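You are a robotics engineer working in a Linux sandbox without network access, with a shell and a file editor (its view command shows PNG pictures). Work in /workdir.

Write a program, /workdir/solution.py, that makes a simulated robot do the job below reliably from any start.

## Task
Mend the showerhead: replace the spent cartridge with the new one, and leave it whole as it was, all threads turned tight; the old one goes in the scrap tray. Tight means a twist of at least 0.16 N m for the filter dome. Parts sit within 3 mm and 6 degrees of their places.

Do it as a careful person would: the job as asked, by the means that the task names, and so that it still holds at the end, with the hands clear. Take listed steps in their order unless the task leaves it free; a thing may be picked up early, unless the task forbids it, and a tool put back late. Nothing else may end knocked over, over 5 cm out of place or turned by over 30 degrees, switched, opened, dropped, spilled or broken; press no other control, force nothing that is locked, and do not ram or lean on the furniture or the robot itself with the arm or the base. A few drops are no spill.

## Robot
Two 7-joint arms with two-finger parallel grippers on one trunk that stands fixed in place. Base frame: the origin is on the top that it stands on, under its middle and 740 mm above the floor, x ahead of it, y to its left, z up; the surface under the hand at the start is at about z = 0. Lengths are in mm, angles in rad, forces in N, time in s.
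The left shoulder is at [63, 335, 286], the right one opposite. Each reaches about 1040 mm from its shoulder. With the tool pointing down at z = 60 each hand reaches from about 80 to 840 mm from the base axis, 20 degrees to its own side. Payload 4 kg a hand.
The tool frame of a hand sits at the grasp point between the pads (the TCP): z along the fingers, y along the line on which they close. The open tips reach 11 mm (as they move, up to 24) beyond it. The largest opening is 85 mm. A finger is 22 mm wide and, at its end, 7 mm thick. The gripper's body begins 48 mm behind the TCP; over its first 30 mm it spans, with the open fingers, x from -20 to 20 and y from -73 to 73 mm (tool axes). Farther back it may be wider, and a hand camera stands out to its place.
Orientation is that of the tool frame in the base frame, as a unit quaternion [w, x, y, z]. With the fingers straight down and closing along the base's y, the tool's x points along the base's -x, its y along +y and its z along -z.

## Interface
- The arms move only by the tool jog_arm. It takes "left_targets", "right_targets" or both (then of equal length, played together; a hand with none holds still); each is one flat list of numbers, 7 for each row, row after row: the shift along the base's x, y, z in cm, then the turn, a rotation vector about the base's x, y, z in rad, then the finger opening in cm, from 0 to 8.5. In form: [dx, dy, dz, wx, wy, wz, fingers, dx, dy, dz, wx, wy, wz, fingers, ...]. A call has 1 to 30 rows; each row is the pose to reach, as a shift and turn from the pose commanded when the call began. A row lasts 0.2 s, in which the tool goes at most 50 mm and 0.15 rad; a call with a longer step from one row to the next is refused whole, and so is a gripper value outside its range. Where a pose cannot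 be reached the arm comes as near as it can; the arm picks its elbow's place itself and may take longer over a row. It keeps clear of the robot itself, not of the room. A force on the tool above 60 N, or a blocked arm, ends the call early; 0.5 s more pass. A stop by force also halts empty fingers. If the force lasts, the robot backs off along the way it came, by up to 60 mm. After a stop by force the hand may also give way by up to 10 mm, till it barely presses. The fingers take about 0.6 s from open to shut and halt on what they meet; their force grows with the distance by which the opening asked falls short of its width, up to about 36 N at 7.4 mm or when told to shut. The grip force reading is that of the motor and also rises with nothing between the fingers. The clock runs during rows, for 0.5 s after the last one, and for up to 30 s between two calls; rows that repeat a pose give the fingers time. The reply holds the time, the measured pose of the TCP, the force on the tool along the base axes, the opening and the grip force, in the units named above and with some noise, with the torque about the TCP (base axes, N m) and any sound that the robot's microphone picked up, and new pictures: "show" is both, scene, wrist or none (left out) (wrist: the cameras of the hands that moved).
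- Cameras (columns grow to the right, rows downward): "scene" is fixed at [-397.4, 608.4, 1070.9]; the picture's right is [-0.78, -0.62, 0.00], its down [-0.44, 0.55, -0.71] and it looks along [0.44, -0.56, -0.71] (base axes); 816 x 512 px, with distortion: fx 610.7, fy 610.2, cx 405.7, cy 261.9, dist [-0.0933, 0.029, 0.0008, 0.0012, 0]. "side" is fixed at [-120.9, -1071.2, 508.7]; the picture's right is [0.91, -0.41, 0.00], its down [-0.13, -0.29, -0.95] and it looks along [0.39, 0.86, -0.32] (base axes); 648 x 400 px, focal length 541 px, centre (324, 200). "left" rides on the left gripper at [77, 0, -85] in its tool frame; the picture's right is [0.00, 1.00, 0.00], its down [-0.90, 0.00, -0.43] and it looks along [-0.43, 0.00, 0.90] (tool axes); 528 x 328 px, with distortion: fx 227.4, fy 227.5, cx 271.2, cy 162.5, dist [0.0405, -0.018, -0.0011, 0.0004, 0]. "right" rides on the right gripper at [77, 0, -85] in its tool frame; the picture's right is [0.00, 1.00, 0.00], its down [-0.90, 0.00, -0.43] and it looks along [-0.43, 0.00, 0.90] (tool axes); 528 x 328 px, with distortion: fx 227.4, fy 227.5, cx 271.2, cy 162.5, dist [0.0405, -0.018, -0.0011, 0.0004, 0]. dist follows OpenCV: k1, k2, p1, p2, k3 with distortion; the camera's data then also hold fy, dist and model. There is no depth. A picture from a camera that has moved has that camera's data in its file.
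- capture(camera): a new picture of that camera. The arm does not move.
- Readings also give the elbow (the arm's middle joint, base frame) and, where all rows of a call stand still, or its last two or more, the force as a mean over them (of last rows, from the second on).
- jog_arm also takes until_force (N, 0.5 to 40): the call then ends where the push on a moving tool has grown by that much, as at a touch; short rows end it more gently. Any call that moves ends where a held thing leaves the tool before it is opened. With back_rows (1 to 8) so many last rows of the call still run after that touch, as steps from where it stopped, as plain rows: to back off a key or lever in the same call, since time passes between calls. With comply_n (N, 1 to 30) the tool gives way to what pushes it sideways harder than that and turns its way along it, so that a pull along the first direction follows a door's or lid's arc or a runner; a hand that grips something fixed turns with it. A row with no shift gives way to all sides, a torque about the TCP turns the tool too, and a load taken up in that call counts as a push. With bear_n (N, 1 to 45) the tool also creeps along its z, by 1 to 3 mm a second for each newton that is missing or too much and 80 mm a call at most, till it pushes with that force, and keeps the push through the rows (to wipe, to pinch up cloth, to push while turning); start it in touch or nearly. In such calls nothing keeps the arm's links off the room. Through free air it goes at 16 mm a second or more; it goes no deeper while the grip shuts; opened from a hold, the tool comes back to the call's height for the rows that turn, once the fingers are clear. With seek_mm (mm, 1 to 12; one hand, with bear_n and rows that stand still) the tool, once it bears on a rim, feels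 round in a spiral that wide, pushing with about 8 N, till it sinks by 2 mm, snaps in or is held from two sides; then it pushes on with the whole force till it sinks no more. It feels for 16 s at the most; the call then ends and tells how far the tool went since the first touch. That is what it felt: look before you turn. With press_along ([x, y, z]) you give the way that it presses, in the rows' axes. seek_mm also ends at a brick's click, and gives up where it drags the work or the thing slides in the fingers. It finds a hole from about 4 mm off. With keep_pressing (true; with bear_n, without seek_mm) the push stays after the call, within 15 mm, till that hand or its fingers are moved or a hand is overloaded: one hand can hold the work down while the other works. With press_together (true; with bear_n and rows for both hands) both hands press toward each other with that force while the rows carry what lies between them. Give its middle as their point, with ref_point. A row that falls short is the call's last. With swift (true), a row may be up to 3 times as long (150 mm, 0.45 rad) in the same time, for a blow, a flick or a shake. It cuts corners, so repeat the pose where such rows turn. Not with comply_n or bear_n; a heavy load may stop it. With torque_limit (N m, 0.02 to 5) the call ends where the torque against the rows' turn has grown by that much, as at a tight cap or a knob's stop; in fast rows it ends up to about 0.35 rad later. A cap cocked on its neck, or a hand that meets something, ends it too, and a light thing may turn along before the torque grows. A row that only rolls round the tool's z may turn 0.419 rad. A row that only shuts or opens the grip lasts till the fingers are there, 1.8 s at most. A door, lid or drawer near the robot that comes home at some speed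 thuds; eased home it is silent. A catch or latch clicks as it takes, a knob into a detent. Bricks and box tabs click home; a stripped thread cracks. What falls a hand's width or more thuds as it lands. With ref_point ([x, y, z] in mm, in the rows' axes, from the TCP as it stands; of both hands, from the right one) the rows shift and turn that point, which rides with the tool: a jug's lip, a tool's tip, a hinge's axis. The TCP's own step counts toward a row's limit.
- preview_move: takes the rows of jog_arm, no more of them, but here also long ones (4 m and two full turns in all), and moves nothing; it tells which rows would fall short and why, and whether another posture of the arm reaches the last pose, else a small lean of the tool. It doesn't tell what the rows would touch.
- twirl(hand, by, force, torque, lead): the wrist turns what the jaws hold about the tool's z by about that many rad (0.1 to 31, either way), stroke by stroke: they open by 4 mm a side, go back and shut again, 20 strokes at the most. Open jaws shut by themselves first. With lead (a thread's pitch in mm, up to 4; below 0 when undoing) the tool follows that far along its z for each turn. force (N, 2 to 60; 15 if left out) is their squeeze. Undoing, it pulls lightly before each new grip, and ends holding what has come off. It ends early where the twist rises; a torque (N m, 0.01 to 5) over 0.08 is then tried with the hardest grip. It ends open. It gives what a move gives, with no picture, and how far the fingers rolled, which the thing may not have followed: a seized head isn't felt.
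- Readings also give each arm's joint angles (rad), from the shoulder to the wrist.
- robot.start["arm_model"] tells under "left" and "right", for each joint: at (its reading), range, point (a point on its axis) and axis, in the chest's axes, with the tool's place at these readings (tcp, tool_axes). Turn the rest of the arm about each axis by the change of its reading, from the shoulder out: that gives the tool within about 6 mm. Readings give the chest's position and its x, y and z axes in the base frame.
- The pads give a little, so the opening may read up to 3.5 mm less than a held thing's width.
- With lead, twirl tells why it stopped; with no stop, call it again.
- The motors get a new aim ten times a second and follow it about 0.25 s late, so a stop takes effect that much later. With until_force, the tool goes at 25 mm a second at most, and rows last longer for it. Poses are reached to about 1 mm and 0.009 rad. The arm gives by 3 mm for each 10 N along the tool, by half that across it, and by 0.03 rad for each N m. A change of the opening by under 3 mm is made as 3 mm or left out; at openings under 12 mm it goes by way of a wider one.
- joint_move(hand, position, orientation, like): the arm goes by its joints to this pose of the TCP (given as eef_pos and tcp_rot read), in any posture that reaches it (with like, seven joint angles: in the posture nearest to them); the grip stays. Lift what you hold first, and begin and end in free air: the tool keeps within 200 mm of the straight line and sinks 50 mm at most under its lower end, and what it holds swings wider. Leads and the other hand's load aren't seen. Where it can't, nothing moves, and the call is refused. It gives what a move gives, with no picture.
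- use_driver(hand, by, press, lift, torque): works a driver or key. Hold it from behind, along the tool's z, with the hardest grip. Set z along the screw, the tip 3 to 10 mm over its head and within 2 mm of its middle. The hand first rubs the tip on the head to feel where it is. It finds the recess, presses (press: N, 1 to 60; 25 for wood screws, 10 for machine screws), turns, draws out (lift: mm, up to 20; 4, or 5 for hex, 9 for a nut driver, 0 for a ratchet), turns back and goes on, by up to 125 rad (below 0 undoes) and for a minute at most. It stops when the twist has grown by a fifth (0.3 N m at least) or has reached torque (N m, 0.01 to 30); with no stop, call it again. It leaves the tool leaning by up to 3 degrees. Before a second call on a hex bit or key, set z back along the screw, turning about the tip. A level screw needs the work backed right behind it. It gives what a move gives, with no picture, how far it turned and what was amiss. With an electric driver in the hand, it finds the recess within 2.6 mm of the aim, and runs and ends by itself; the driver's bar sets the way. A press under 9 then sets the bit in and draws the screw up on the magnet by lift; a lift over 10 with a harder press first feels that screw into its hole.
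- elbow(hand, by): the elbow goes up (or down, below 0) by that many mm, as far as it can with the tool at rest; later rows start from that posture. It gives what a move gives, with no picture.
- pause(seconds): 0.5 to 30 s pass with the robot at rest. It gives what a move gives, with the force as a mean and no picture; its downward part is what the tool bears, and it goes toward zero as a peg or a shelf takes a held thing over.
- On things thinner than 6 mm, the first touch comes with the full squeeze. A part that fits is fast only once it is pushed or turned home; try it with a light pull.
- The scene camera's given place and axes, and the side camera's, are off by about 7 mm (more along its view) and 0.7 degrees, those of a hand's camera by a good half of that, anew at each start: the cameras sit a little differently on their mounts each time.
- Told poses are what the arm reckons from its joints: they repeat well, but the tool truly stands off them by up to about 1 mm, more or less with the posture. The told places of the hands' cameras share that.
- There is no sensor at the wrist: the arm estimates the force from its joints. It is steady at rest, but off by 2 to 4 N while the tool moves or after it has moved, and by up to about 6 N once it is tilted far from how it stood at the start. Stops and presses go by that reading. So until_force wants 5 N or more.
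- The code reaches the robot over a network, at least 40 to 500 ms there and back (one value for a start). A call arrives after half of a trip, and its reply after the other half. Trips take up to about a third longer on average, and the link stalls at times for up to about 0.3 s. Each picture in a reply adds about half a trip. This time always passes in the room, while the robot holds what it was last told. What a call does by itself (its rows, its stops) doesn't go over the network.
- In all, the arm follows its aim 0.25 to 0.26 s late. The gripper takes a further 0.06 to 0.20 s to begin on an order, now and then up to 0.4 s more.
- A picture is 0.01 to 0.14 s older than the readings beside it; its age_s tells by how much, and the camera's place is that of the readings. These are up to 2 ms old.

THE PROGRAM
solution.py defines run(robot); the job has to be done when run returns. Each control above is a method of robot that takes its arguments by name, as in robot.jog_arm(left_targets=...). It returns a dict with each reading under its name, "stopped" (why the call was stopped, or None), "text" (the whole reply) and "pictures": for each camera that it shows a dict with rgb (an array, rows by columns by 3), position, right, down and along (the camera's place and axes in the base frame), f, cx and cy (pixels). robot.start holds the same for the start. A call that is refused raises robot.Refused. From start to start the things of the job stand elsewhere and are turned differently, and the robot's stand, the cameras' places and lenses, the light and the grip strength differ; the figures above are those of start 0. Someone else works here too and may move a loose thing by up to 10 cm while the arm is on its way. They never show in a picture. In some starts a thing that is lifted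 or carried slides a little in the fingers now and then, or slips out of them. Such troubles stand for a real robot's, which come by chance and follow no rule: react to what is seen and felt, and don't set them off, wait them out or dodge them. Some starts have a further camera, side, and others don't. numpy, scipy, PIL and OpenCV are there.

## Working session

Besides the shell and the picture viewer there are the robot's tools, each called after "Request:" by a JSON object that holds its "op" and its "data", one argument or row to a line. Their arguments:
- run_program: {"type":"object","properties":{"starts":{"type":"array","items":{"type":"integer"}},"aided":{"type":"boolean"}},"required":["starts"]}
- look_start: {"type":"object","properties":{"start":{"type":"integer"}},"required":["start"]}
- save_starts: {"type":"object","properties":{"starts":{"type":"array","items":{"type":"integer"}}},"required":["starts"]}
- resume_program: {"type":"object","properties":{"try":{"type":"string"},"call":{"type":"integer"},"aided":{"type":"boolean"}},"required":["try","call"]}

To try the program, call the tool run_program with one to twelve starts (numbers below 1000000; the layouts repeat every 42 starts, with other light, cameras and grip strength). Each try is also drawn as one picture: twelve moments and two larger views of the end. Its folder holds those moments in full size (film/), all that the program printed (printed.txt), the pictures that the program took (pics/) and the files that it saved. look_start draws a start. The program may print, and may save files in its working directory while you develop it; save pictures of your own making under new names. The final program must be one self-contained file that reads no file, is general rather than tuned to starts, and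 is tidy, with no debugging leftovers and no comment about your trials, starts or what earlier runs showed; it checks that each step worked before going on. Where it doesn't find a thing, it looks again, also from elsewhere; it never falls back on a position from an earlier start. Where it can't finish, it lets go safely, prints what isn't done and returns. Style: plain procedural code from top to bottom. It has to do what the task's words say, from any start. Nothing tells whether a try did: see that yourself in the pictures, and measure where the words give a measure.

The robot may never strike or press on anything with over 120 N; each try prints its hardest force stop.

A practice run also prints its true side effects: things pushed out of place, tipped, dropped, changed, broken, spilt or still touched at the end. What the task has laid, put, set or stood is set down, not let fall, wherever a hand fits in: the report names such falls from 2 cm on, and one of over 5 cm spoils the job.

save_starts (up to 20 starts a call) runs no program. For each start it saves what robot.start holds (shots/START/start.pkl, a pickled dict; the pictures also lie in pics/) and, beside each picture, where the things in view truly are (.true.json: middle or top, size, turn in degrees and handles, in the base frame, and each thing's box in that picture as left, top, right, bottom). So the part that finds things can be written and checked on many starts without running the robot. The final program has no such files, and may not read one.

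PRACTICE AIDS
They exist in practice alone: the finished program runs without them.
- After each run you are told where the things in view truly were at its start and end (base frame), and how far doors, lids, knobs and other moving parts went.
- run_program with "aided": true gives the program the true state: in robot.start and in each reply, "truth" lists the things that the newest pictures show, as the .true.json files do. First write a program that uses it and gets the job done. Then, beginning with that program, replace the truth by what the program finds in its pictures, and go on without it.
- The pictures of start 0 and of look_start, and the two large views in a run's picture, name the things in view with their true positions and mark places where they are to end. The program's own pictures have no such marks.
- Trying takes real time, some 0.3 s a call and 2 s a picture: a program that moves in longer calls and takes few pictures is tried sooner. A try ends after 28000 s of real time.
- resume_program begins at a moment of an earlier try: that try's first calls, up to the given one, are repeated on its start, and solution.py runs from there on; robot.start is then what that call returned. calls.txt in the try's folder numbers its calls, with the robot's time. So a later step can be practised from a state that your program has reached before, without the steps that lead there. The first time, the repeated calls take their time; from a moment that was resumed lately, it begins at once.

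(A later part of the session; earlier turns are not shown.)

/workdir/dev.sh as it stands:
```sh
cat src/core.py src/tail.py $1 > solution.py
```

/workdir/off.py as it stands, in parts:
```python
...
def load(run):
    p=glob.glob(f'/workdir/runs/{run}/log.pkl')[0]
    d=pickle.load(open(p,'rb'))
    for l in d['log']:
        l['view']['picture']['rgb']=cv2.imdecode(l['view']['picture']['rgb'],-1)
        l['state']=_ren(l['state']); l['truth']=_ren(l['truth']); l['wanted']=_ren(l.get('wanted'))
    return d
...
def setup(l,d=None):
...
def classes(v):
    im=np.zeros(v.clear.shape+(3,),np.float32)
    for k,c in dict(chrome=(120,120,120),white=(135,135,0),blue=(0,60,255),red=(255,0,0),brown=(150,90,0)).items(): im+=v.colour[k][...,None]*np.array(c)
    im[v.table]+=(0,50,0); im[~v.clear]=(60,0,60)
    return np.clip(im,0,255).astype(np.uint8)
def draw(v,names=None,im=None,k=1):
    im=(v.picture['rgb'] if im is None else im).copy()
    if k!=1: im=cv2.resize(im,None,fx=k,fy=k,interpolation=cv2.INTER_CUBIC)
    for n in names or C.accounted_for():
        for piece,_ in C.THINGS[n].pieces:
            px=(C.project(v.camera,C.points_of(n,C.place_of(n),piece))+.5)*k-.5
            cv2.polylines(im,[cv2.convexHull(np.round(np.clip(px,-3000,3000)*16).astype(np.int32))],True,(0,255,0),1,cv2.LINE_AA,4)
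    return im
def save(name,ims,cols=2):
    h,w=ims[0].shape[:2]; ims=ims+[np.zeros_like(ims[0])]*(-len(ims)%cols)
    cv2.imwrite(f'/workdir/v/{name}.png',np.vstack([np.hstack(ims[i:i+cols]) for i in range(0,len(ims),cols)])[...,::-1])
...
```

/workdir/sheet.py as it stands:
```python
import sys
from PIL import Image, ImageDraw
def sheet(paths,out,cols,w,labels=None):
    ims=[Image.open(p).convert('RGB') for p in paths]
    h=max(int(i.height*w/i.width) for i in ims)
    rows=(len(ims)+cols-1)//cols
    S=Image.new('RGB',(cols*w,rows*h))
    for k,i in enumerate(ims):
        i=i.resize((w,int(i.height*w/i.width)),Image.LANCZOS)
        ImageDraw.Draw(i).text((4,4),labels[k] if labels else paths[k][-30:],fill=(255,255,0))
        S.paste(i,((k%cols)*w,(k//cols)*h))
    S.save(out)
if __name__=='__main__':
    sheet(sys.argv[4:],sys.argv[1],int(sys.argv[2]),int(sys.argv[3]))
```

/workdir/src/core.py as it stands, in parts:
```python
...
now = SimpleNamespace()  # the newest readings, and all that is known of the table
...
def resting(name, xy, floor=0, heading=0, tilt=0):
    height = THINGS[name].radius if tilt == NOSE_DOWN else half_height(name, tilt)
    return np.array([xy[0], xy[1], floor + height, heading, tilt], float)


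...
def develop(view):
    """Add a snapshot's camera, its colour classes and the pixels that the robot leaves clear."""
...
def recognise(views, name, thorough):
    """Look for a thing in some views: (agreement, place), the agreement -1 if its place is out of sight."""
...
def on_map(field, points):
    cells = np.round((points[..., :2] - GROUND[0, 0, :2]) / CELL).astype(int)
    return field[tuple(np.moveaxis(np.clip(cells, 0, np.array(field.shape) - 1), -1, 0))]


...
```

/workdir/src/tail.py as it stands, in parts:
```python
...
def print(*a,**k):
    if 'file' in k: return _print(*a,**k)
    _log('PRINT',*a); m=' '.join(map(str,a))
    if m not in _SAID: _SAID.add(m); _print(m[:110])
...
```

View /workdir/v/a.png

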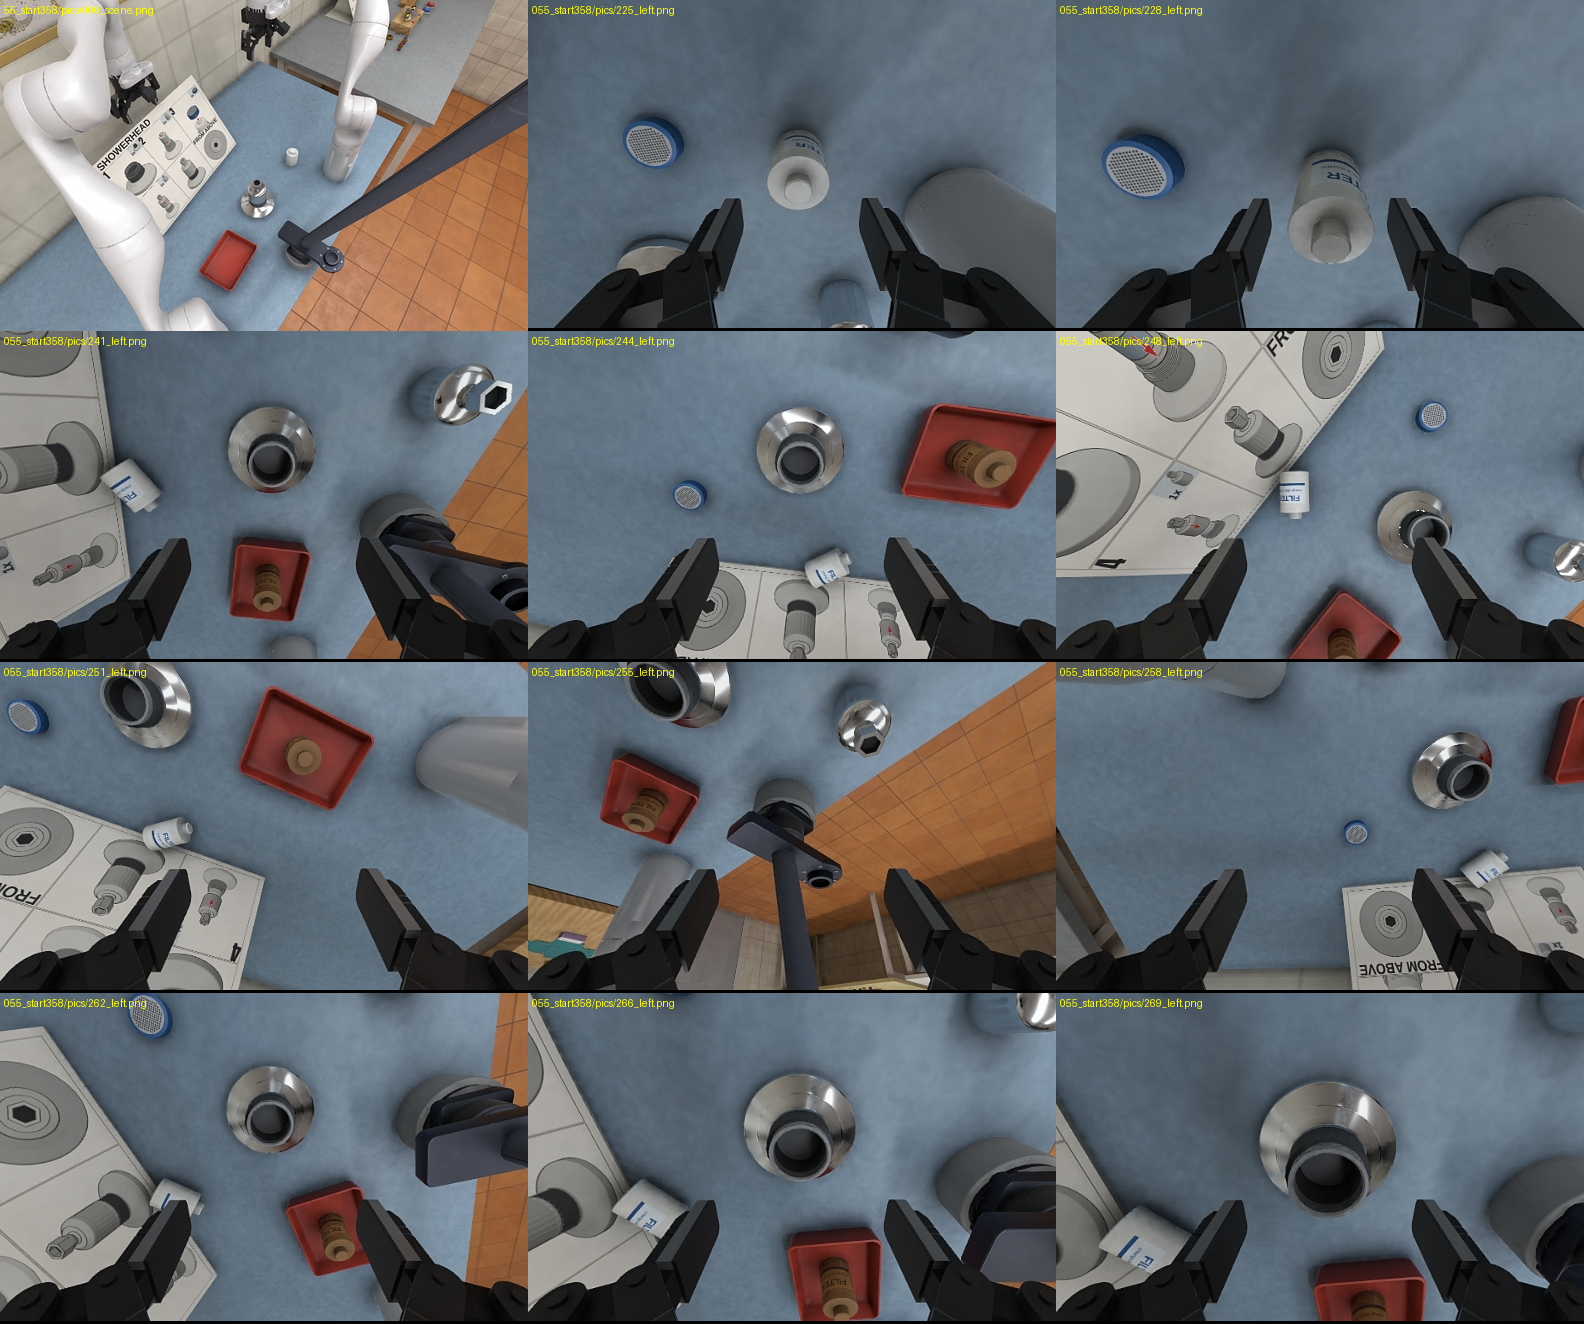

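```bash
cd /workdir && P=runs/055_start368/pics && python3 sheet.py v/a.png 3 528 $P/000_scene.png $P/224_right.png $P/227_right.png $P/248_left.png $P/252_left.png $P/262_right.png $P/266_right.png $P/274_right.png $P/291_right.png $P/310_right.png $P/324_right.png $P/342_right.png; sed -n 222,250p runs/055_start368/calls.txt | cut -c1-220 | tr '\n' ';'
```

```text
222 349.6 s elbow;223 350.4 s jog_arm;224 350.4 s preview_move;225 355.2 s jog_arm;226 356.1 s jog_arm;227 356.2 s capture;228 358.4 s jog_arm;229 359.5 s jog_arm;230 359.6 s capture;231 361.3 s jog_arm;232 363.8 s jog_arm;233 365.9 s jog_arm;234 366.0 s preview_move;235 366.9 s jog_arm;236 367.1 s preview_move;237 370.3 s jog_arm;238 370.3 s capture;239 372.5 s jog_arm;240 373.7 s jog_arm;241 373.7 s capture;242 375.4 s jog_arm;243 377.9 s jog_arm;244 380.4 s jog_arm;245 380.5 s preview_move;246 381.4 s jog_arm;247 383.6 s pause;248 384.9 s jog_arm;249 384.9 s preview_move;250 386.9 s jog_arm;
```

View /workdir/v/a.png

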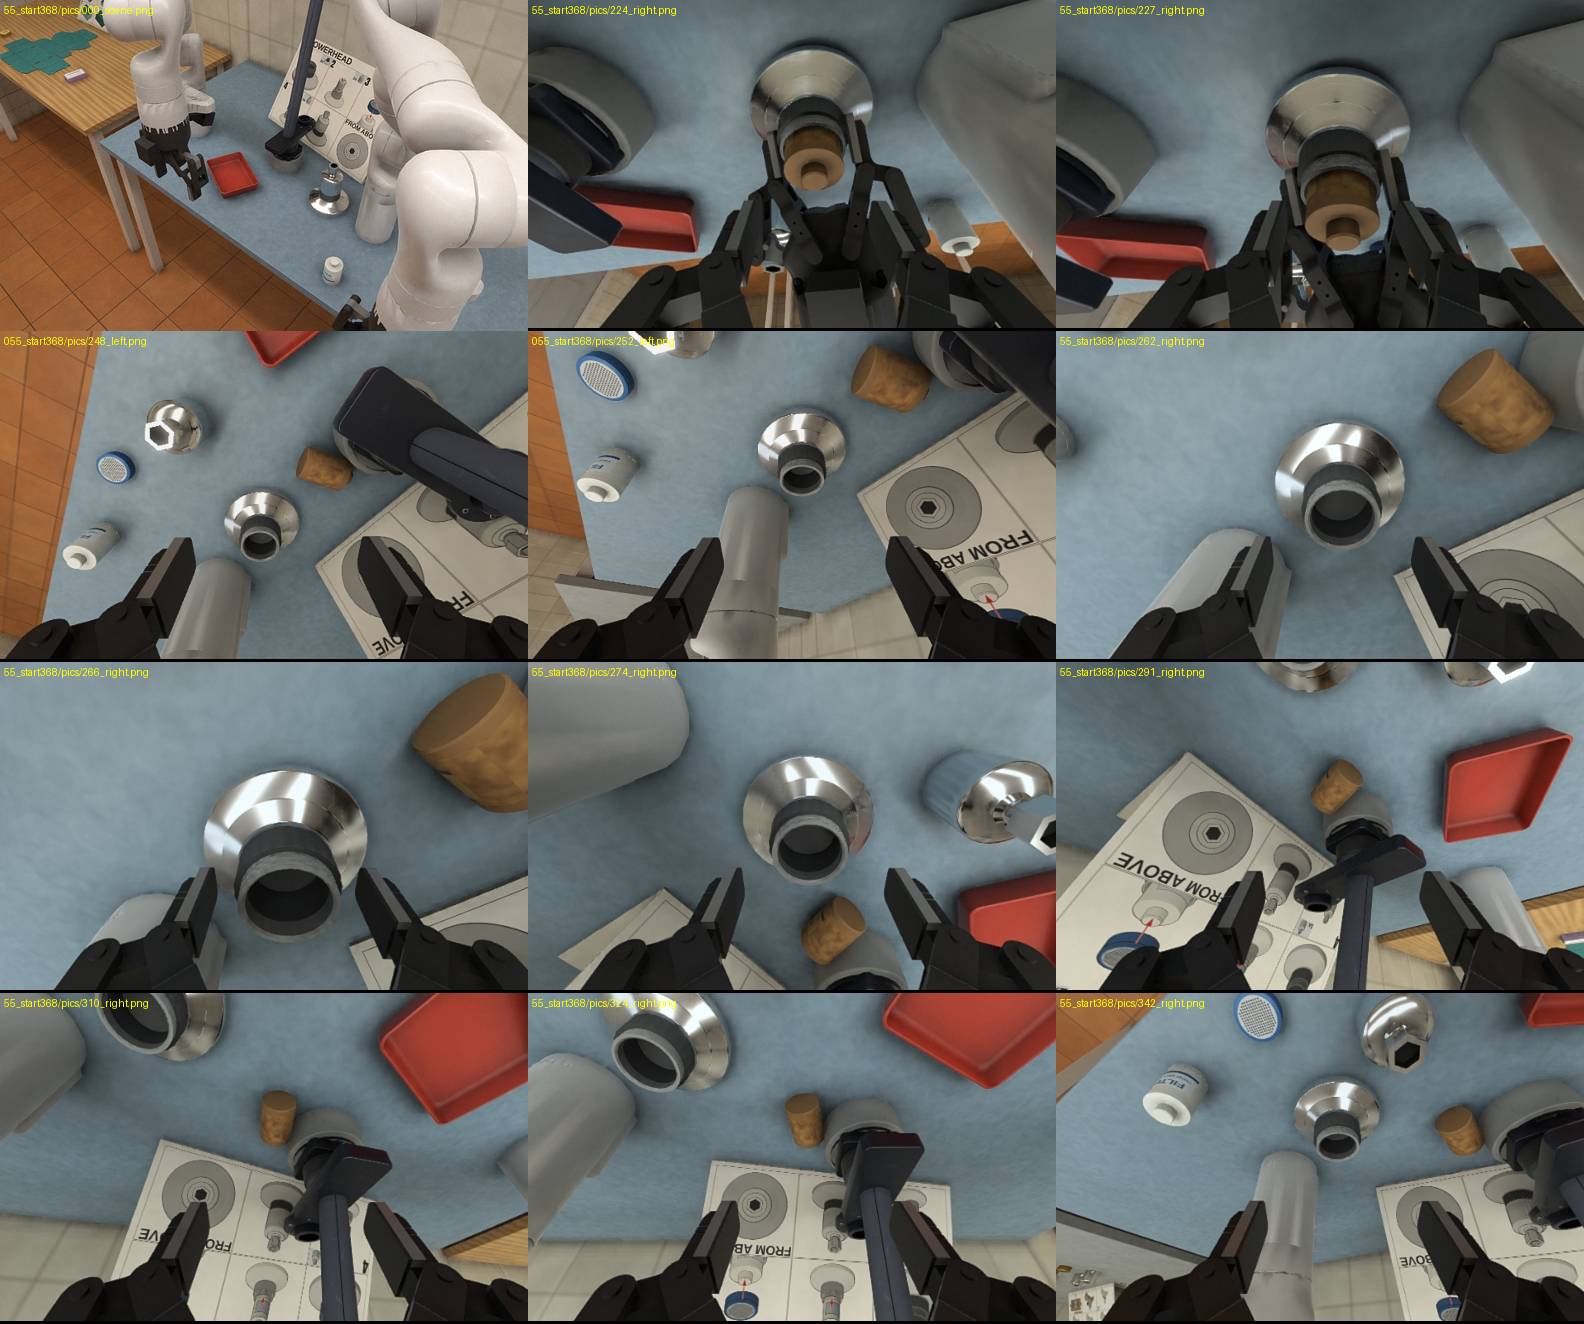

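```bash
cd /workdir && python3 - <<'E'
import os,re
for r in ('055_start358','055_start368'):
    calls=[l.split() for l in open(f'runs/{r}/calls.txt') if l[0].isdigit()]
    caps=[c for c in calls if c[3]=='capture']
    pics=sorted(f for f in os.listdir(f'runs/{r}/pics') if f.endswith('.png') and not f.startswith('000'))
    m=dict(zip([c[0] for c in caps],pics))
    i=[k for k,c in enumerate(calls) if c[3]=='pause'][0]
    print(r,len(caps),len(pics))
    for c in calls[i-14:i+3]: print('  ',*c,m.get(c[0],''))
E
head -3 runs/055_start358/calls.txt; cat t44.py | head -40; cat off.py
```

```text
055_start358 76 76
   185 335.5 s jog_arm 
   186 337.4 s jog_arm 
   187 337.6 s preview_move 
   188 337.8 s preview_move 
   189 343.6 s jog_arm 
   190 345.3 s jog_arm 
   191 345.6 s capture 225_left.png
   192 348.1 s jog_arm 
   193 349.4 s jog_arm 
   194 349.6 s capture 228_left.png
   195 351.5 s jog_arm 
   196 353.0 s jog_arm 
   197 353.2 s preview_move 
   198 355.6 s jog_arm 
   199 357.8 s pause 
   200 359.4 s jog_arm 
   201 359.6 s preview_move 
055_start368 53 53
   186 299.4 s jog_arm 
   187 300.1 s preview_move 
   188 300.5 s preview_move 
   189 306.0 s jog_arm 
   190 307.9 s jog_arm 
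   191 308.0 s capture 224_right.png
   192 310.1 s jog_arm 
   193 311.3 s jog_arm 
   194 311.3 s capture 227_right.png
   195 312.9 s jog_arm 
   196 316.9 s jog_arm 
   197 318.4 s elbow 
   198 318.9 s preview_move 
   199 320.7 s jog_arm 
   200 322.8 s pause 
   201 324.9 s jog_arm 
   202 324.9 s preview_move 
1 0.1 s preview_move
2 1.3 s jog_arm
3 1.5 s preview_move
# outcomes of real slips
import glob,re,pickle,sys,numpy as np
for f in sorted(sum([glob.glob(f'runs/{p}_*/log.txt') for p in sys.argv[1:]],[])):
    L=open(f).read().split('\n'); d=None
    for i,l in enumerate(L):
        m=re.search(r'\[ *([\d.]+)\] PRINT the (\w+).* slipped out',l)
        if not m: continue
        d=d or pickle.load(open(f[:-3]+'pkl','rb'))
        js=[x for x in L[max(0,i-40):i] if 'jog_' in x or 'elbo' in x]
        st=[np.array(re.search(r'\[ *(-?[\d.]+ +-?[\d.]+ +-?[\d.]+) ',x[9:]).group(1).split(),float) for x in js[-2:]]
        t=float(m.group(1)); nxt=[e for e in d['log'] if e['time']>t]
        tr=nxt and [v for k,v in nxt[0]['truth'].items() if k.startswith(m.group(2))]
        print(f[5:8],f.split('start')[1][:-8],m.group(2),'z',round(st[1][2]),'side',round(np.hypot(*(st[1]-st[0])[:2])),'->',tr and (round(np.hypot(*(np.array(tr[0]['centre'])-st[1])[:2])),tr[0]['centre'][2],tr[0]['tilt']))
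# offline helpers: load core as module, load logs
import sys, pickle, cv2, numpy as np, glob
from types import SimpleNamespace as NS
sys.path.insert(0,'/workdir/src')
import core as C
from core import now
np.set_printoptions(suppress=True, precision=2, linewidth=200)
def load(run):
    p=glob.glob(f'/workdir/runs/{run}/log.pkl')[0]
    d=pickle.load(open(p,'rb'))
    for l in d['log']:
        l['view']['picture']['rgb']=cv2.imdecode(l['view']['picture']['rgb'],-1)
        l['state']=_ren(l['state']); l['truth']=_ren(l['truth']); l['wanted']=_ren(l.get('wanted'))
    return d
def _ren(x):
    if isinstance(x,str): return dict(new=C.NEW,spent=C.SPENT).get(x,x)
    if isinstance(x,dict): return {_ren(k):_ren(v) for k,v in x.items()}
    if isinstance(x,(list,set,tuple)): return type(x)(_ren(v) for v in x)
    if isinstance(x,NS): return NS(**_ren(vars(x)))
    return x
def setup(l,d=None):
    vars(now).update(holder=None,askew=set(),secured=set(),cramped=[],proud={},stuck=set(),tried=[],refuted=[],hunches=[],parked=set(),measured=set(),still_to_undo=0,tight_top=None,**{k:np.zeros(C.GROUND.shape[:2],bool) for k in('table','open','visited')})
    vars(now).update(pickle.loads(pickle.dumps(l['state'])))
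    if d and d['maps']['table'] is not None:
        vars(now).update(d['maps'])
        if 'top' not in d['maps']:
            from scipy import ndimage
            table = ndimage.binary_opening(now.table, C.disc(1)); now.top = ndimage.distance_transform_edt(ndimage.distance_transform_edt(~table) * 5 < 80) * 5 > 75
    return NS(**l['view'])
def classes(v):
    im=np.zeros(v.clear.shape+(3,),np.float32)
    for k,c in dict(chrome=(120,120,120),white=(135,135,0),blue=(0,60,255),red=(255,0,0),brown=(150,90,0)).items(): im+=v.colour[k][...,None]*np.array(c)
    im[v.table]+=(0,50,0); im[~v.clear]=(60,0,60)
    return np.clip(im,0,255).astype(np.uint8)
def draw(v,names=None,im=None,k=1):
    im=(v.picture['rgb'] if im is None else im).copy()
    if k!=1: im=cv2.resize(im,None,fx=k,fy=k,interpolation=cv2.INTER_CUBIC)
    for n in names or C.accounted_for():
        for piece,_ in C.THINGS[n].pieces:
            px=(C.project(v.camera,C.points_of(n,C.place_of(n),piece))+.5)*k-.5
            cv2.polylines(im,[cv2.convexHull(np.round(np.clip(px,-3000,3000)*16).astype(np.int32))],True,(0,255,0),1,cv2.LINE_AA,4)
    return im
def save(name,ims,cols=2):
    h,w=ims[0].shape[:2]; ims=ims+[np.zeros_like(ims[0])]*(-len(ims)%cols)
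    cv2.imwrite(f'/workdir/v/{name}.png',np.vstack([np.hstack(ims[i:i+cols]) for i in range(0,len(ims),cols)])[...,::-1])
def mapim():
    im=np.zeros(now.table.shape+(3,),np.uint8)
    im[now.to_wall>0]=(60,60,60); im[now.to_unknown>0]=(60,60,160); im[now.table&(now.to_unknown>0)]=(160,200,160)
    for n,p in now.places.items():
        c=np.round((p[:2]-C.GROUND[0,0,:2])/C.CELL).astype(int); cv2.circle(im,(int(c[1]),int(c[0])),int(C.THINGS[n].radius/5),(255,0,0),1)
    return cv2.resize(im[::-1,::-1],None,fx=2,fy=2,interpolation=cv2.INTER_NEAREST)
```

```bash
cd /workdir && sh dev.sh && tail -c 300 solution.py
```

```text
se
    finally:
        for l in _LOG: l['view']['picture']=dict(l['view']['picture'],rgb=cv2.imencode('.png',l['view']['picture']['rgb'])[1])
        _pk.dump(dict(log=_LOG,maps={k:getattr(now,k,None) for k in('table','open','to_unknown','to_wall','to_edge','top','visited')}),open('log.pkl','wb'))
```

Request:
{"op": "run_program", "data": {
  "starts": [358,368],
  "aided": true
}}

```text
start 358: the program ran to its end; ended at 588 s after 334 calls; force stops 0; side effects: none; picture: runs/056_start358/film.png
truly, at the start (base frame, mm): showerhead body middle [204.0, -58.0, 31.0], turned -127.0 degrees; new cartridge middle [209.0, -267.0, 33.0], turned 1.0 degrees; filter dome middle [204.0, -58.0, 94.0], turned -127.0 degrees; shower scrap top [156.0, 143.0, 4.0], turned -83.0 degrees; leaflet middle [492.0, 7.0, 133.0], turned -84.0 degrees
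truly, at the end (base frame, mm): showerhead body middle [205.0, -58.0, 31.0], turned -135.0 degrees; new cartridge middle [205.0, -58.0, 61.0], turned -35.0 degrees; filter dome middle [205.0, -58.0, 94.0], turned 7.0 degrees; spent cartridge middle [159.0, 143.0, 37.0], turned 26.0 degrees; shower scrap top [156.0, 143.0, 4.0], turned -83.0 degrees
The showerhead is mended.

start 368: the program ran to its end; ended at 547 s after 391 calls; force stops 0; side effects: none; picture: runs/056_start368/film.png
truly, at the start (base frame, mm): showerhead body middle [54.0, 188.0, 31.0], turned 14.0 degrees; new cartridge middle [249.0, 327.0, 33.0], turned 64.0 degrees; filter dome middle [54.0, 188.0, 94.0], turned 14.0 degrees; shower scrap top [157.0, -76.0, 4.0], turned 63.0 degrees
truly, at the end (base frame, mm): showerhead body middle [111.0, 198.0, 31.0], turned 15.0 degrees; new cartridge middle [249.0, 327.0, 33.0], turned 64.0 degrees; strainer cap middle [201.0, 229.0, 7.0], turned -90.0 degrees; filter dome middle [221.0, 110.0, 42.0], turned 177.0 degrees; spent cartridge middle [73.0, 50.0, 21.0], turned -122.0 degrees; shower scrap top [157.0, -76.0, 4.0], turned 63.0 degrees
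the spent cartridge slipped out of the fingers
no hand can take the spent cartridge where it is
Stopped: no hand can take the spent cartridge where it is. Not done: put the spent cartridge in the scrap tray
```

```bash
cd /workdir && cat ctx.sh; sh ctx.sh 056_start368 "slipped out" 22 26 210
```

```text
# ctx.sh run pattern before after [width]
n=$(grep -n "$2" runs/$1/log.txt | head -1 | cut -d: -f1)
sed -n "$((n-$3)),$((n+$4))p" runs/$1/log.txt | grep -v "park\|release_body\|> shows" | sed -e 's/  */ /g' -e 's/np.float64//g' -e "s/'until_force'/u/" -e 's/, 0.0, 0.0\]/]/g' -e 's/namespace//' -e 's/ cartridge//g' | cut -c1-${5:-190}
[ 360.8] jog_ l 3 {u: 10} [ 91.4 159.9 50.4 0.52 0.95] w 78.1 F [-1.4, -0.4, -0.7] Mz 0.0 e 33 
[ 362.9] jog_ l 3 [ 91.6 160. 50.5 0.52 0.95] w 53.9 F [-1.3, 0.4, -1.2] Mz 0.19 e 33 
[ 362.9] < hold_body True 1.5s
[ 362.9] > plan_move spent tray
[ 362.9] < plan_move (hand='right', grasp=array([ 80.65, 153.76, 89.27, 3.67, 0.3 ]), rise=45, pitch=0, goal='tray') 0.7s
[ 362.9] > take spent
[ 368.6] jog_ r 20 [173.5 -9.8 217.3 2.19 0.19] w 62.9 F [1.1, -1.9, 1.1] Mz -0.06 e -34 
[ 372.3] jog_ r 12 [ 82. 153.9 135.3 3.66 0.3 ] w 62.9 F [-0.4, -0.5, 1.4] Mz 0.09 e -89 
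[ 372.3] OBS#27 r body body[84.2, 155.8, 31.0] err[0.2, 0.8] tilt0 lost stack ['spent'] 0.1s
[ 372.3] < shows_seated True 0.1s
[ 374.4] jog_ r 7 {u: 10} [ 80.8 153.3 101.1 3.66 0.3 ] w 62.9 F [-0.2, -2.1, 2.3] Mz 0.2 e -88 
[ 375.6] jog_ r 3 {u: 10} [ 80.4 154.1 89. 3.67 0.3 ] w 62.9 F [-1.1, -1.5, 1.1] Mz 0.1 e -88 
[ 375.6] OBS#28 r None body[84.2, 155.8, 31.0] err[0.2, 0.8] tilt0 lost stack ['spent'] 0.1s
[ 378.0] jog_ r 3 [ 80.4 154.2 89.3 3.67 0.3 ] w 40.9 F [-0.8, -1.8, 1.2] Mz 0.18 e -88 
[ 381.9] jog_ r 17 [ 79.9 154. 154.4 3.67 0.3 ] w 40.9 F [0.2, -1.5, -0.3] Mz -0.04 e -87 
[ 381.9] < take True 0.4s
[ 381.9] > set_down tray
[ 383.0] elbo r 0 {'by': 300} [ 79.5 154.1 154. 3.67 0.3 ] w 40.9 F [1.0, -0.7, 1.5] Mz 0.04 e -69 right hand out of reach, approached as far as the arm can: row 1
[ 386.8] > lose spent
[ 386.8] < lose None 0.0s
[ 386.8] jog_ r 15 [146.4 -35.7 120.7 2.02 0.29] w 31.6 F [0.0, 2.4, 0.0] Mz 0.07 e -19 stopped in row 14 (right hand): the held thing left the tool; the comm
[ 386.8] PRINT the spent slipped out of the fingers
[ 386.8] > recover
[ 388.9] paus r 0 {'seconds': 1.5} [146.4 -35.7 120.8 2.02 0.29] w 31.6 F [-0.3, 2.0, 0.3] Mz 0.03 e -19 
[ 390.4] jog_ r 3 [146.4 -35.7 120.8 2.02 0.29] w 51.5 F [-0.3, 1.9, 0.3] Mz 0.05 e -19 
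[ 391.6] jog_ r 3 [145.9 -35.9 200.1 2.02 0.29] w 51.5 F [0.6, -0.4, -0.9] Mz -0.11 e -19 
[ 393.4] jog_ l 3 [ 91.7 160.1 50.5 0.52 0.95] w 78.1 F [-0.6, 0.1, -1.4] Mz 0.03 e 32 
[ 396.5] jog_ r 12 [ 261.5 -278.6 299. 0.56 0.11] w 51.5 F [0.8, 1.0, 0.4] Mz -0.04 e -37 
[ 398.8] jog_ r 8 [ 332.2 -429.4 360. -0.35 0. ] w 51.5 F [-1.1, 0.0, -0.5] Mz -0.1 e -30 
[ 400.2] jog_ l 4 [ 91. 159.8 170. 0.52 0.94] w 78.1 F [-2.3, 0.5, -1.4] Mz -0.08 e 13 
[ 400.2] < recover None 0.0s
[ 400.2] > search spent
[ 403.6] jog_ l 13 [148.5 -40. 209.9 -0.79 0.01] w 84.9 F [1.0, 0.9, -1.9] Mz -0.09 e 40 
[ 403.6] OBS#29 l spent body[80.0, 161.6, 31.0] err[-4.0, 6.6] tilt0 cap[199.7, 236.5, 7.0] err[-1.3, 7.5] tilt0 dome[220.1, 115.9, 41.5] err[-0.9, 5.9] tilt0 new[248.7, 338.4, 33.0] err[-0.3, 11.4] tilt0 spent
[ 403.6] < search None 0.4s
[ 403.6] > inspect
[ 406.2] jog_ l 7 [ 80.1 162.8 210.2 -1.05 -0.01] w 84.9 F [-1.1, -0.1, -0.8] Mz -0.14 e -42 
[ 406.2] OBS#30 l body body[84.1, 158.4, 31.0] err[0.1, 3.4] tilt0 cap[202.2, 233.6, 7.0] err[1.2, 4.6] tilt0 dome[222.8, 113.6, 41.5] err[1.8, 3.6] tilt0 new[251.2, 334.7, 33.0] err[2.2, 7.7] tilt0 spent[70.8,
[ 406.2] < inspect None 0.5s
[ 406.2] > plan_move spent tray
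```

View /workdir/runs/055_start368/film.png

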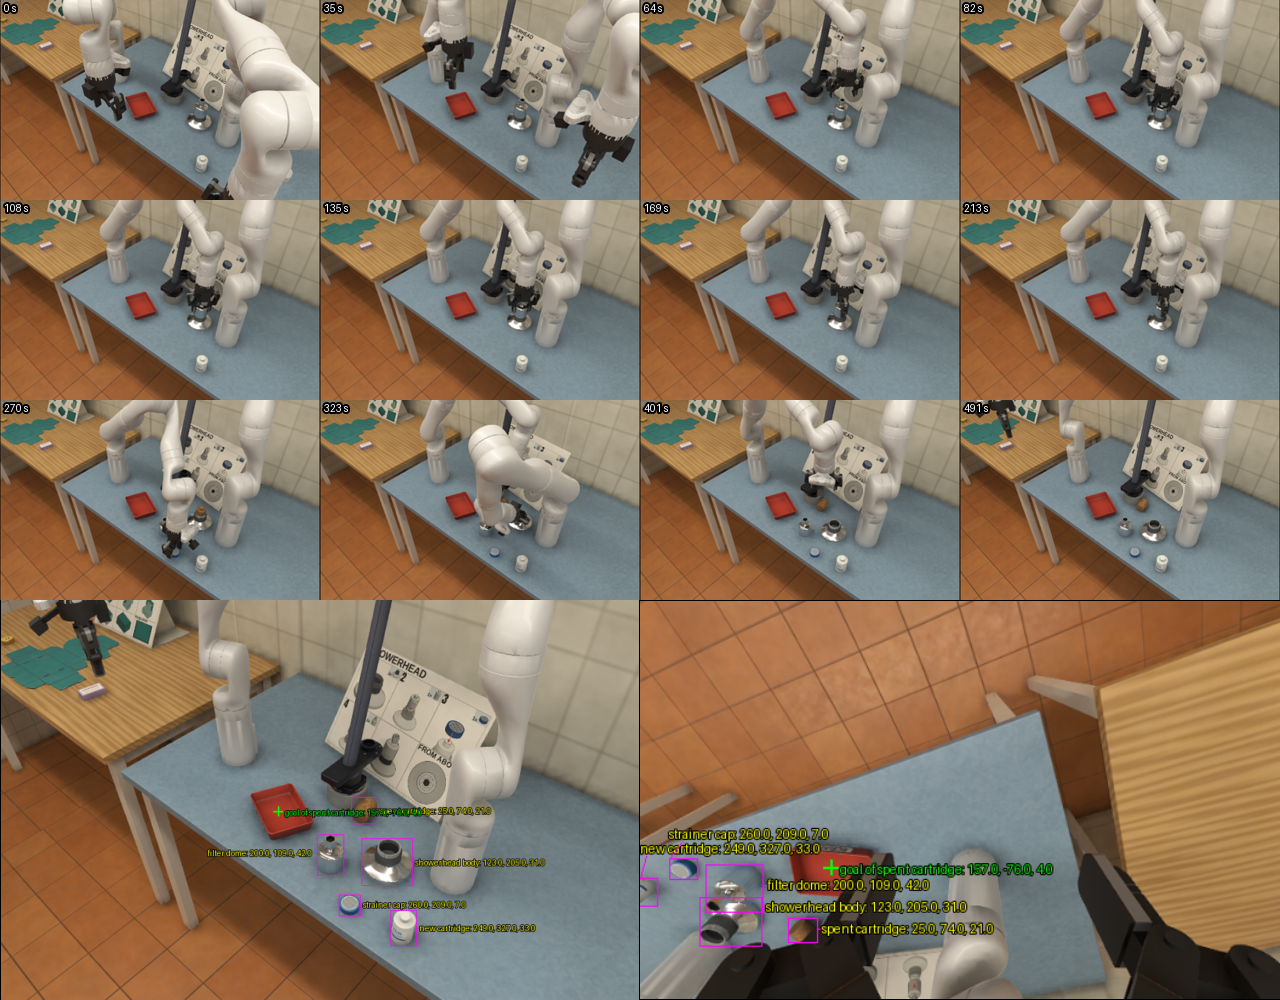

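```bash
cd /workdir && cat > solution.py <<'E'
def run(robot):
    print(robot.start['text'][:1500])
    for c in ('right','left','scene'):
        robot.capture(camera=c)
    try: robot.capture(camera='side')
    except Exception as e: print(e)
    raise SystemExit('probe only')
E
```

```text
(no output)
```

Request:
{"op": "resume_program", "data": {
  "try": "055_start368",
  "call": 199
}}

```text
start 368: the program crashed; ended at 321 s after 4 calls; force stops 0; side effects: shower head is still touched; shower spent was dropped, not set down; picture: runs/057_start368/film.png
truly, at the start (base frame, mm): showerhead body middle [54.0, 188.0, 31.0], turned 14.0 degrees; new cartridge middle [249.0, 327.0, 33.0], turned 64.0 degrees; filter dome middle [54.0, 188.0, 94.0], turned 14.0 degrees; shower scrap top [157.0, -76.0, 4.0], turned 63.0 degrees
truly, at the end (base frame, mm): showerhead body middle [54.0, 191.0, 31.0], turned 15.0 degrees; new cartridge middle [249.0, 327.0, 33.0], turned 64.0 degrees; strainer cap middle [260.0, 209.0, 7.0], turned -105.0 degrees; filter dome middle [200.0, 109.0, 42.0], turned -167.0 degrees; spent cartridge middle [25.0, 74.0, 21.0], turned -80.0 degrees; shower scrap top [157.0, -76.0, 4.0], turned 63.0 degrees; scrap tray middle [157.0, -76.0, 15.0], turned 63.0 degrees; leaflet middle [-196.0, 35.0, 133.0], turned 79.0 degrees
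time_s: 320.7
left_eef_pos: [61.0, 191.6, 51.5]
left_tcp_rot: [0.001, 0.913, 0.0, -0.408]
left_ft_force: [-0.9, 0.2, -1.0]
left_moment: [0.05, 0.02, -0.08]
left_gripper_width: 53.9
left_grip_force: 17.7
left_joint angles: [0.183, 0.913, -0.471, 2.429, -0.159, 0.585, -0.461]
left_elbow: [386.0, 276.1, 546.0]
right_eef_pos: [89.4, 91.8, 179.8]
right_tcp_rot: [0.14, 0.321, 0.936, -0.049]
right_ft_force: [1.1, 0.9, 1.8]
right_moment: [-0.02, 0.13, 0.02]
right_gripper_width: 31.9
right_grip_force: 0.1
right_joint angles: [1.585, 0.545, -0.108, 1.604, 0.283, 1.223, 0.672]
right_elbow: [61.9, -112.9, 646.0]
right joints allow a turn about the tool's z of: [3.316, -3.142]
chest position: [0.0, -0.1, 285.8]
chest axes: [[1.0, 0.0, 0.0], [0.0, 1.0, 0.0], [0.0, 0.0, 1.0]]
stopped in row 6 (right hand): the held thing left the tool; the commanded pose is now the measured one
probe only
```

Request:
{"op": "resume_program", "data": {
  "try": "055_start368",
  "call": 197
}}

```text
start 368: the program crashed; ended at 319 s after 4 calls; force stops 0; side effects: shower head is still touched; shower spent is still touched; picture: runs/058_start368/film.png
truly, at the start (base frame, mm): showerhead body middle [54.0, 188.0, 31.0], turned 14.0 degrees; new cartridge middle [249.0, 327.0, 33.0], turned 64.0 degrees; filter dome middle [54.0, 188.0, 94.0], turned 14.0 degrees; shower scrap top [157.0, -76.0, 4.0], turned 63.0 degrees
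truly, at the end (base frame, mm): showerhead body middle [54.0, 191.0, 31.0], turned 15.0 degrees; new cartridge middle [249.0, 327.0, 33.0], turned 64.0 degrees; strainer cap middle [260.0, 209.0, 7.0], turned -105.0 degrees; filter dome middle [200.0, 109.0, 42.0], turned -167.0 degrees; spent cartridge middle [55.0, 190.0, 123.0], turned 14.0 degrees; shower scrap top [157.0, -76.0, 4.0], turned 63.0 degrees; scrap tray middle [157.0, -76.0, 15.0], turned 63.0 degrees; leaflet middle [-196.0, 35.0, 133.0], turned 79.0 degrees
time_s: 318.4
left_eef_pos: [61.0, 191.5, 51.6]
left_tcp_rot: [0.001, 0.913, 0.0, -0.408]
left_ft_force: [-0.6, -0.2, -1.1]
left_moment: [0.05, 0.05, 0.13]
left_gripper_width: 53.9
left_grip_force: 17.7
left_joint angles: [0.183, 0.911, -0.471, 2.429, -0.159, 0.585, -0.461]
left_elbow: [386.0, 276.1, 546.0]
right_eef_pos: [49.7, 192.6, 154.6]
right_tcp_rot: [0.148, 0.127, 0.981, -0.023]
right_ft_force: [0.9, -1.4, 0.0]
right_moment: [0.35, -0.04, 0.03]
right_gripper_width: 40.9
right_grip_force: 23.1
right_joint angles: [1.644, 0.742, -0.188, 1.33, 0.408, 1.258, 0.929]
right_elbow: [44.9, -46.9, 597.0]
right hand out of reach, approached as far as the arm can: row 1
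chest position: [0.0, -0.1, 285.8]
chest axes: [[1.0, 0.0, 0.0], [0.0, 1.0, 0.0], [0.0, 0.0, 1.0]]
probe only
```

```bash
cd /workdir && cp src/core.py solution.py && python3 t44.py 024 025 026 027 029 030 031 032 034 036 037 038 039 040 047 053 054 056 2>&1 | tr '\n' ';'
```

```text
024 48 dome z 160 side 1 -> (1, 99.0, 0);024 48 dome z 93 side 129 -> (285, 28.0, 90);025 73 new z 83 side 0 -> (2, 33.0, 0);025 73 new z 146 side 145 -> (12, 81.0, 71);026 71 new z 89 side 0 -> (8, 33.0, 0);026 73 dome z 159 side 106 -> (70, 42.0, 0);026 79 spent z 271 side 63 -> (68, 86.0, 27);026 79 spent z 74 side 1 -> (60, 21.0, 90);026 79 spent z 74 side 108 -> (53, 21.0, 90);029 144 spent z 88 side 0 -> (5, 33.0, 0);029 146 spent z 151 side 65 -> (97, 21.0, 90);029 148 new z 88 side 0 -> (3, 33.0, 0);030 151 dome z 173 side 0 -> (0, 99.0, 0);030 157 new z 89 side 1 -> (2, 33.0, 0);030 169 spent z 87 side 8 -> (8, 33.0, 0);031 177 cap z 88 side 120 -> (67, 7.0, 0);031 177 cap z 63 side 49 -> (32, 7.0, 0);032 186 new z 89 side 0 -> (8, 33.0, 0);032 186 dome z 97 side 149 -> (64, 42.0, 0);032 193 new z 88 side 0 -> (7, 33.0, 0);034 223 cap z 47 side 0 -> (5, 7.0, 0);034 223 new z 94 side 176 -> (10, 21.0, 90);034 224 spent z 88 side 1 -> (3, 33.0, 0);034 226 new z 87 side 126 -> (5, 33.0, 0);034 228 spent z 153 side 1 -> (5, 88.0, 1);039 247 new z 89 side 0 -> (5, 33.0, 0);039 249 spent z 141 side 1 -> (6, 89.0, 2);039 249 cap z 109 side 115 -> (35, 7.0, 0);039 252 new z 88 side 1 -> (14, 33.0, 0);039 252 dome z 170 side 168 -> (439, 28.0, 90);039 256 dome z 173 side 1 -> (1, 99.0, 0);039 256 cap z 48 side 364 -> (58, 7.0, 0);040 290 spent z 148 side 1 -> (5, 91.0, 1);047 319 new z 86 side 1 -> (9, 33.0, 0);047 319 new z 88 side 0 -> (4, 33.0, 0);056 368 spent z 121 side 201 -> (113, 21.0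, 90);
```

```bash
cd /workdir && ls runs/057_start368/pics runs/058_start368/pics | grep png | tr '\n' ' '; python3 sheet.py v/a.png 3 528 $(ls runs/058_start368/pics/*.png | tail -4 | grep -v scene) $(ls runs/057_start368/pics/*.png | tail -4| grep -v scene)
```

```text
234_right.png 235_left.png 236_scene.png 237_side.png 232_right.png 233_left.png 234_scene.png 235_side.png 
```

View /workdir/v/a.png

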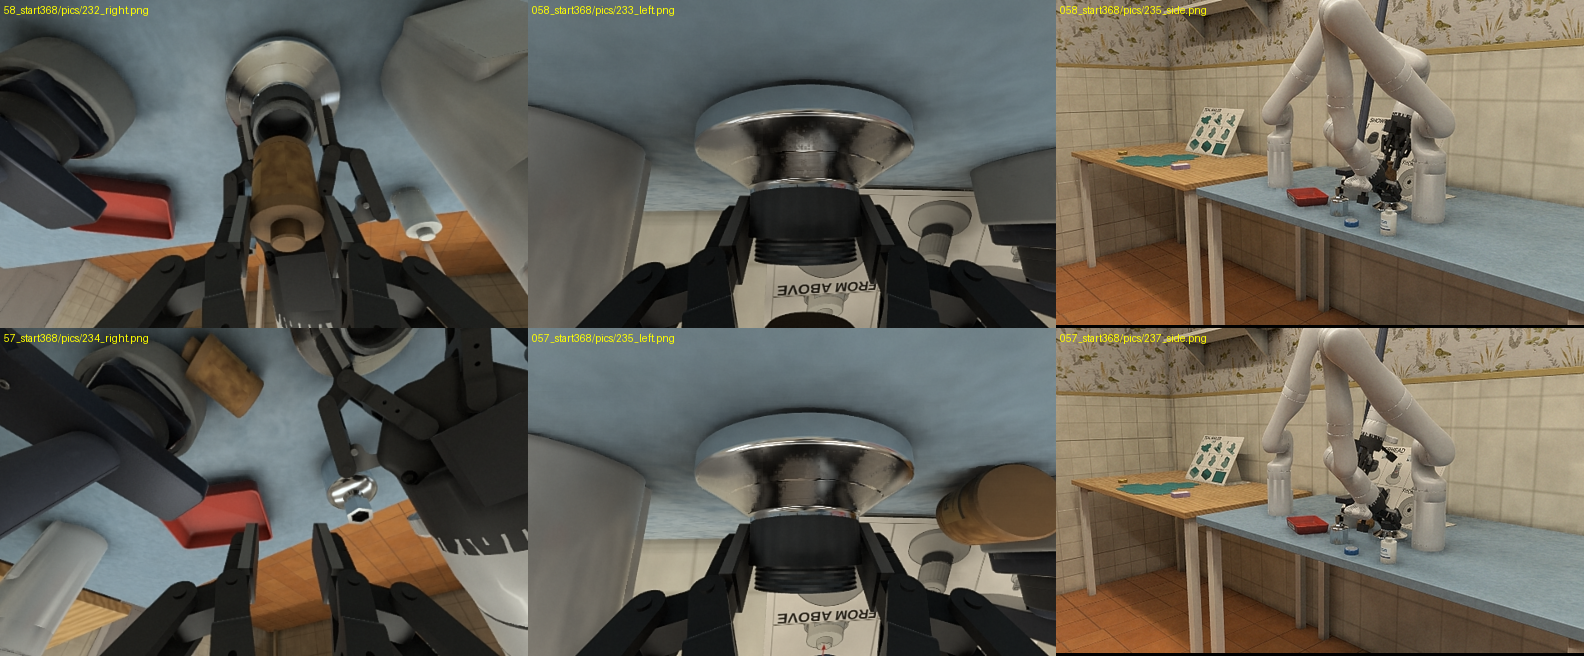

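```bash
cd /workdir && cat runs/055_start358/pics/241_left.json | tr -d '\n ' | cut -c1-700; echo; cat t35.py; cat > t54.py <<'E'
# recognition of the cartridge at the leaflet (055_358 pictures, 056_358 map)
from off import *
import json
d=load('056_start358')
l=[e for e in d['log'] if e['wanted']==C.NEW][0]
def view358(n):
    j=json.load(open(f'runs/055_start358/pics/{n}_left.json')); ref=l['view']['picture']
    pic=dict(ref,rgb=cv2.imread(f'runs/055_start358/pics/{n}_left.png')[...,::-1].copy(),**{k:np.array(j[k]) for k in('position','right','down','along')})
    A=lambda p:np.array([p['right'],p['down'],p['along']]).T
    R=A(pic)@A(ref).T; tool=(pic['position']+R@(l['view']['tool'][0]-ref['position']),R@l['view']['tool'][1])
    return NS(hand='left',picture=pic,tool=tool,opening=85)
if __name__=='__main__':
  ims=[]
  for n in (241,244,248,251,258,262,278,281,285,289,295):
    setup(l,d); now.lost={C.NEW}; now.places[C.NEW]=C.resting(C.NEW,(204,-58))
    v=C.develop(view358(n))
    val,p=C.recognise([v],C.NEW,True)
    d0=C.doubt; C.doubt=lambda *a:0; v2,p2=C.recognise([v],C.NEW,True); C.doubt=d0
    print(n,round(val,2),p,'| no doubt',round(v2,2),p2,p2 is not None and C.on_map(now.to_unknown,p2))
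    if p2 is not None: now.places[C.NEW]=p2
    ims.append(draw(v,[C.NEW],classes(v)))
  save('a',ims[:9],3)
E
python3 t54.py
```

```text
{"position":[224.3,-132.8,294.6],"right":[-0.9656,-0.26,0.0025],"down":[-0.2339,0.8727,0.4287],"along":[-0.1137,0.4133,-0.9034],"f":227.4,"cx":271.2,"cy":162.5,"fy":227.5,"dist":[0.0405,-0.018,-0.0011,0.0004,0],"model":"radial","age_s":0.092}

# t35.py module name batches : recognition incl. pose class, lost (thorough) and tracked
import sys, importlib
sys.path.insert(0,'/workdir/src')
sys.modules['core']=importlib.import_module(sys.argv[1])
from off import *
import os, collections
from multiprocessing import Pool
cv2.setNumThreads(1)
name=dict(new=C.NEW,spent=C.SPENT).get(sys.argv[2],sys.argv[2])
def one(run):
    try: d=load(run)
    except Exception as e: return []
    out=[]; cnt=collections.Counter()
    for i,l in enumerate(d['log']):
        if i<6 or not l['truth'] or 'tray' not in l['state']['places']: continue
        v=setup(l,d)
        if name in now.stack or C.is_held(name) or name not in now.places: continue
        t=l['truth'].get(name)
        try: C.develop(v)
        except Exception: continue
        vis=False
        if t:
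            c=np.array(t['centre'],float); px=C.project(v.camera,c)
            vis=(40<px[0]<488 and 40<px[1]<288 and v.clear[int(px[1]),int(px[0])] and C.apart(c,v.camera.position)<max(130,1.2*v.camera.position[2]) and 0<c[2]<46)
        key=(min((0,90,113,180),key=lambda a:abs(a-t['tilt'])),'low' if v.camera.position[2]<150 else 'hi') if vis else None
        cnt[key]+=1
        if cnt[key]>(4 if not key or key[0]==0 else 14): continue
        tr=C.recognise([v],name,False) if vis and name not in now.lost else None
        now.lost.add(name); now.refuted=[]
        out.append((run,i,key,t and c,C.recognise([v],name,True) if not key or key[1]=='hi' else None,tr))
    return out
if __name__=='__main__':
    runs=sorted(r for r in os.listdir('runs') if r[:3] in sys.argv[3].split(',') and os.path.exists(f'runs/{r}/log.pkl'))
    res=[x for o in Pool(2).map(one,runs,1) for x in o]
    for j,tag in ((4,'lost'),(5,'tracked')):
        st=collections.defaultdict(collections.Counter); bad=[]
        for r in res:
            if r[j] is None: continue
            val,pl=r[j]; k=r[2]
            o='none' if val<0.5 else 'false' if r[3] is None or C.apart(pl,r[3])>30 else 'ok' if not k else int(round(np.degrees(pl[4])+.01))
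            st[k][o]+=1
            if k and o!=k[0] or o=='false': bad.append(f'{r[0]}:{r[1]}')
        print(tag,{k:dict(v) for k,v in sorted(st.items(),key=str)}); open(f'bad_{tag}.txt','w').write(' '.join(bad))
241 0.21 [361.68  27.78  20.5    2.36   1.57] | no doubt 0.51 [361.68  27.78  20.5    2.36   1.57] 32.0
244 0.16 [360.17  28.67  20.5    2.37   1.57] | no doubt 0.46 [360.17  28.67  20.5    2.37   1.57] 32.0
248 0.32 [361.89  28.01  20.5    2.37   1.57] | no doubt 0.62 [361.89  28.01  20.5    2.37   1.57] 32.0
251 0.17 [360.46  27.79  20.5    2.35   1.57] | no doubt 0.47 [360.46  27.79  20.5    2.35   1.57] 32.0
258 0.17 [359.9   30.25  20.5    2.38   1.57] | no doubt 0.47 [359.9   30.25  20.5    2.38   1.57] 32.0
262 0 [382.74 146.99  33.     0.     0.  ] | no doubt 0.3 [ 424.7  -186.01   20.5    -1.59    1.57] -8.0
278 0.23 [358.95  26.29  20.5    2.1    1.57] | no doubt 0.53 [358.95  26.29  20.5    2.1    1.57] 32.0
281 0 [ 412.25 -109.     33.      0.      0.  ] | no doubt 0.2 [ 430.52 -177.13   20.5    -1.45    1.57] -8.0
285 0.33 [361.36  28.55  20.5    2.37   1.57] | no doubt 0.63 [361.36  28.55  20.5    2.37   1.57] 32.0
289 0.19 [360.86  28.14  20.5    2.38   1.57] | no doubt 0.49 [360.86  28.14  20.5    2.38   1.57] 32.0
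295 0 [ 410.24 -134.24   33.      0.      0.  ] | no doubt 0.52 [ 522.91 -192.87   33.      0.      0.  ] -8.0
```

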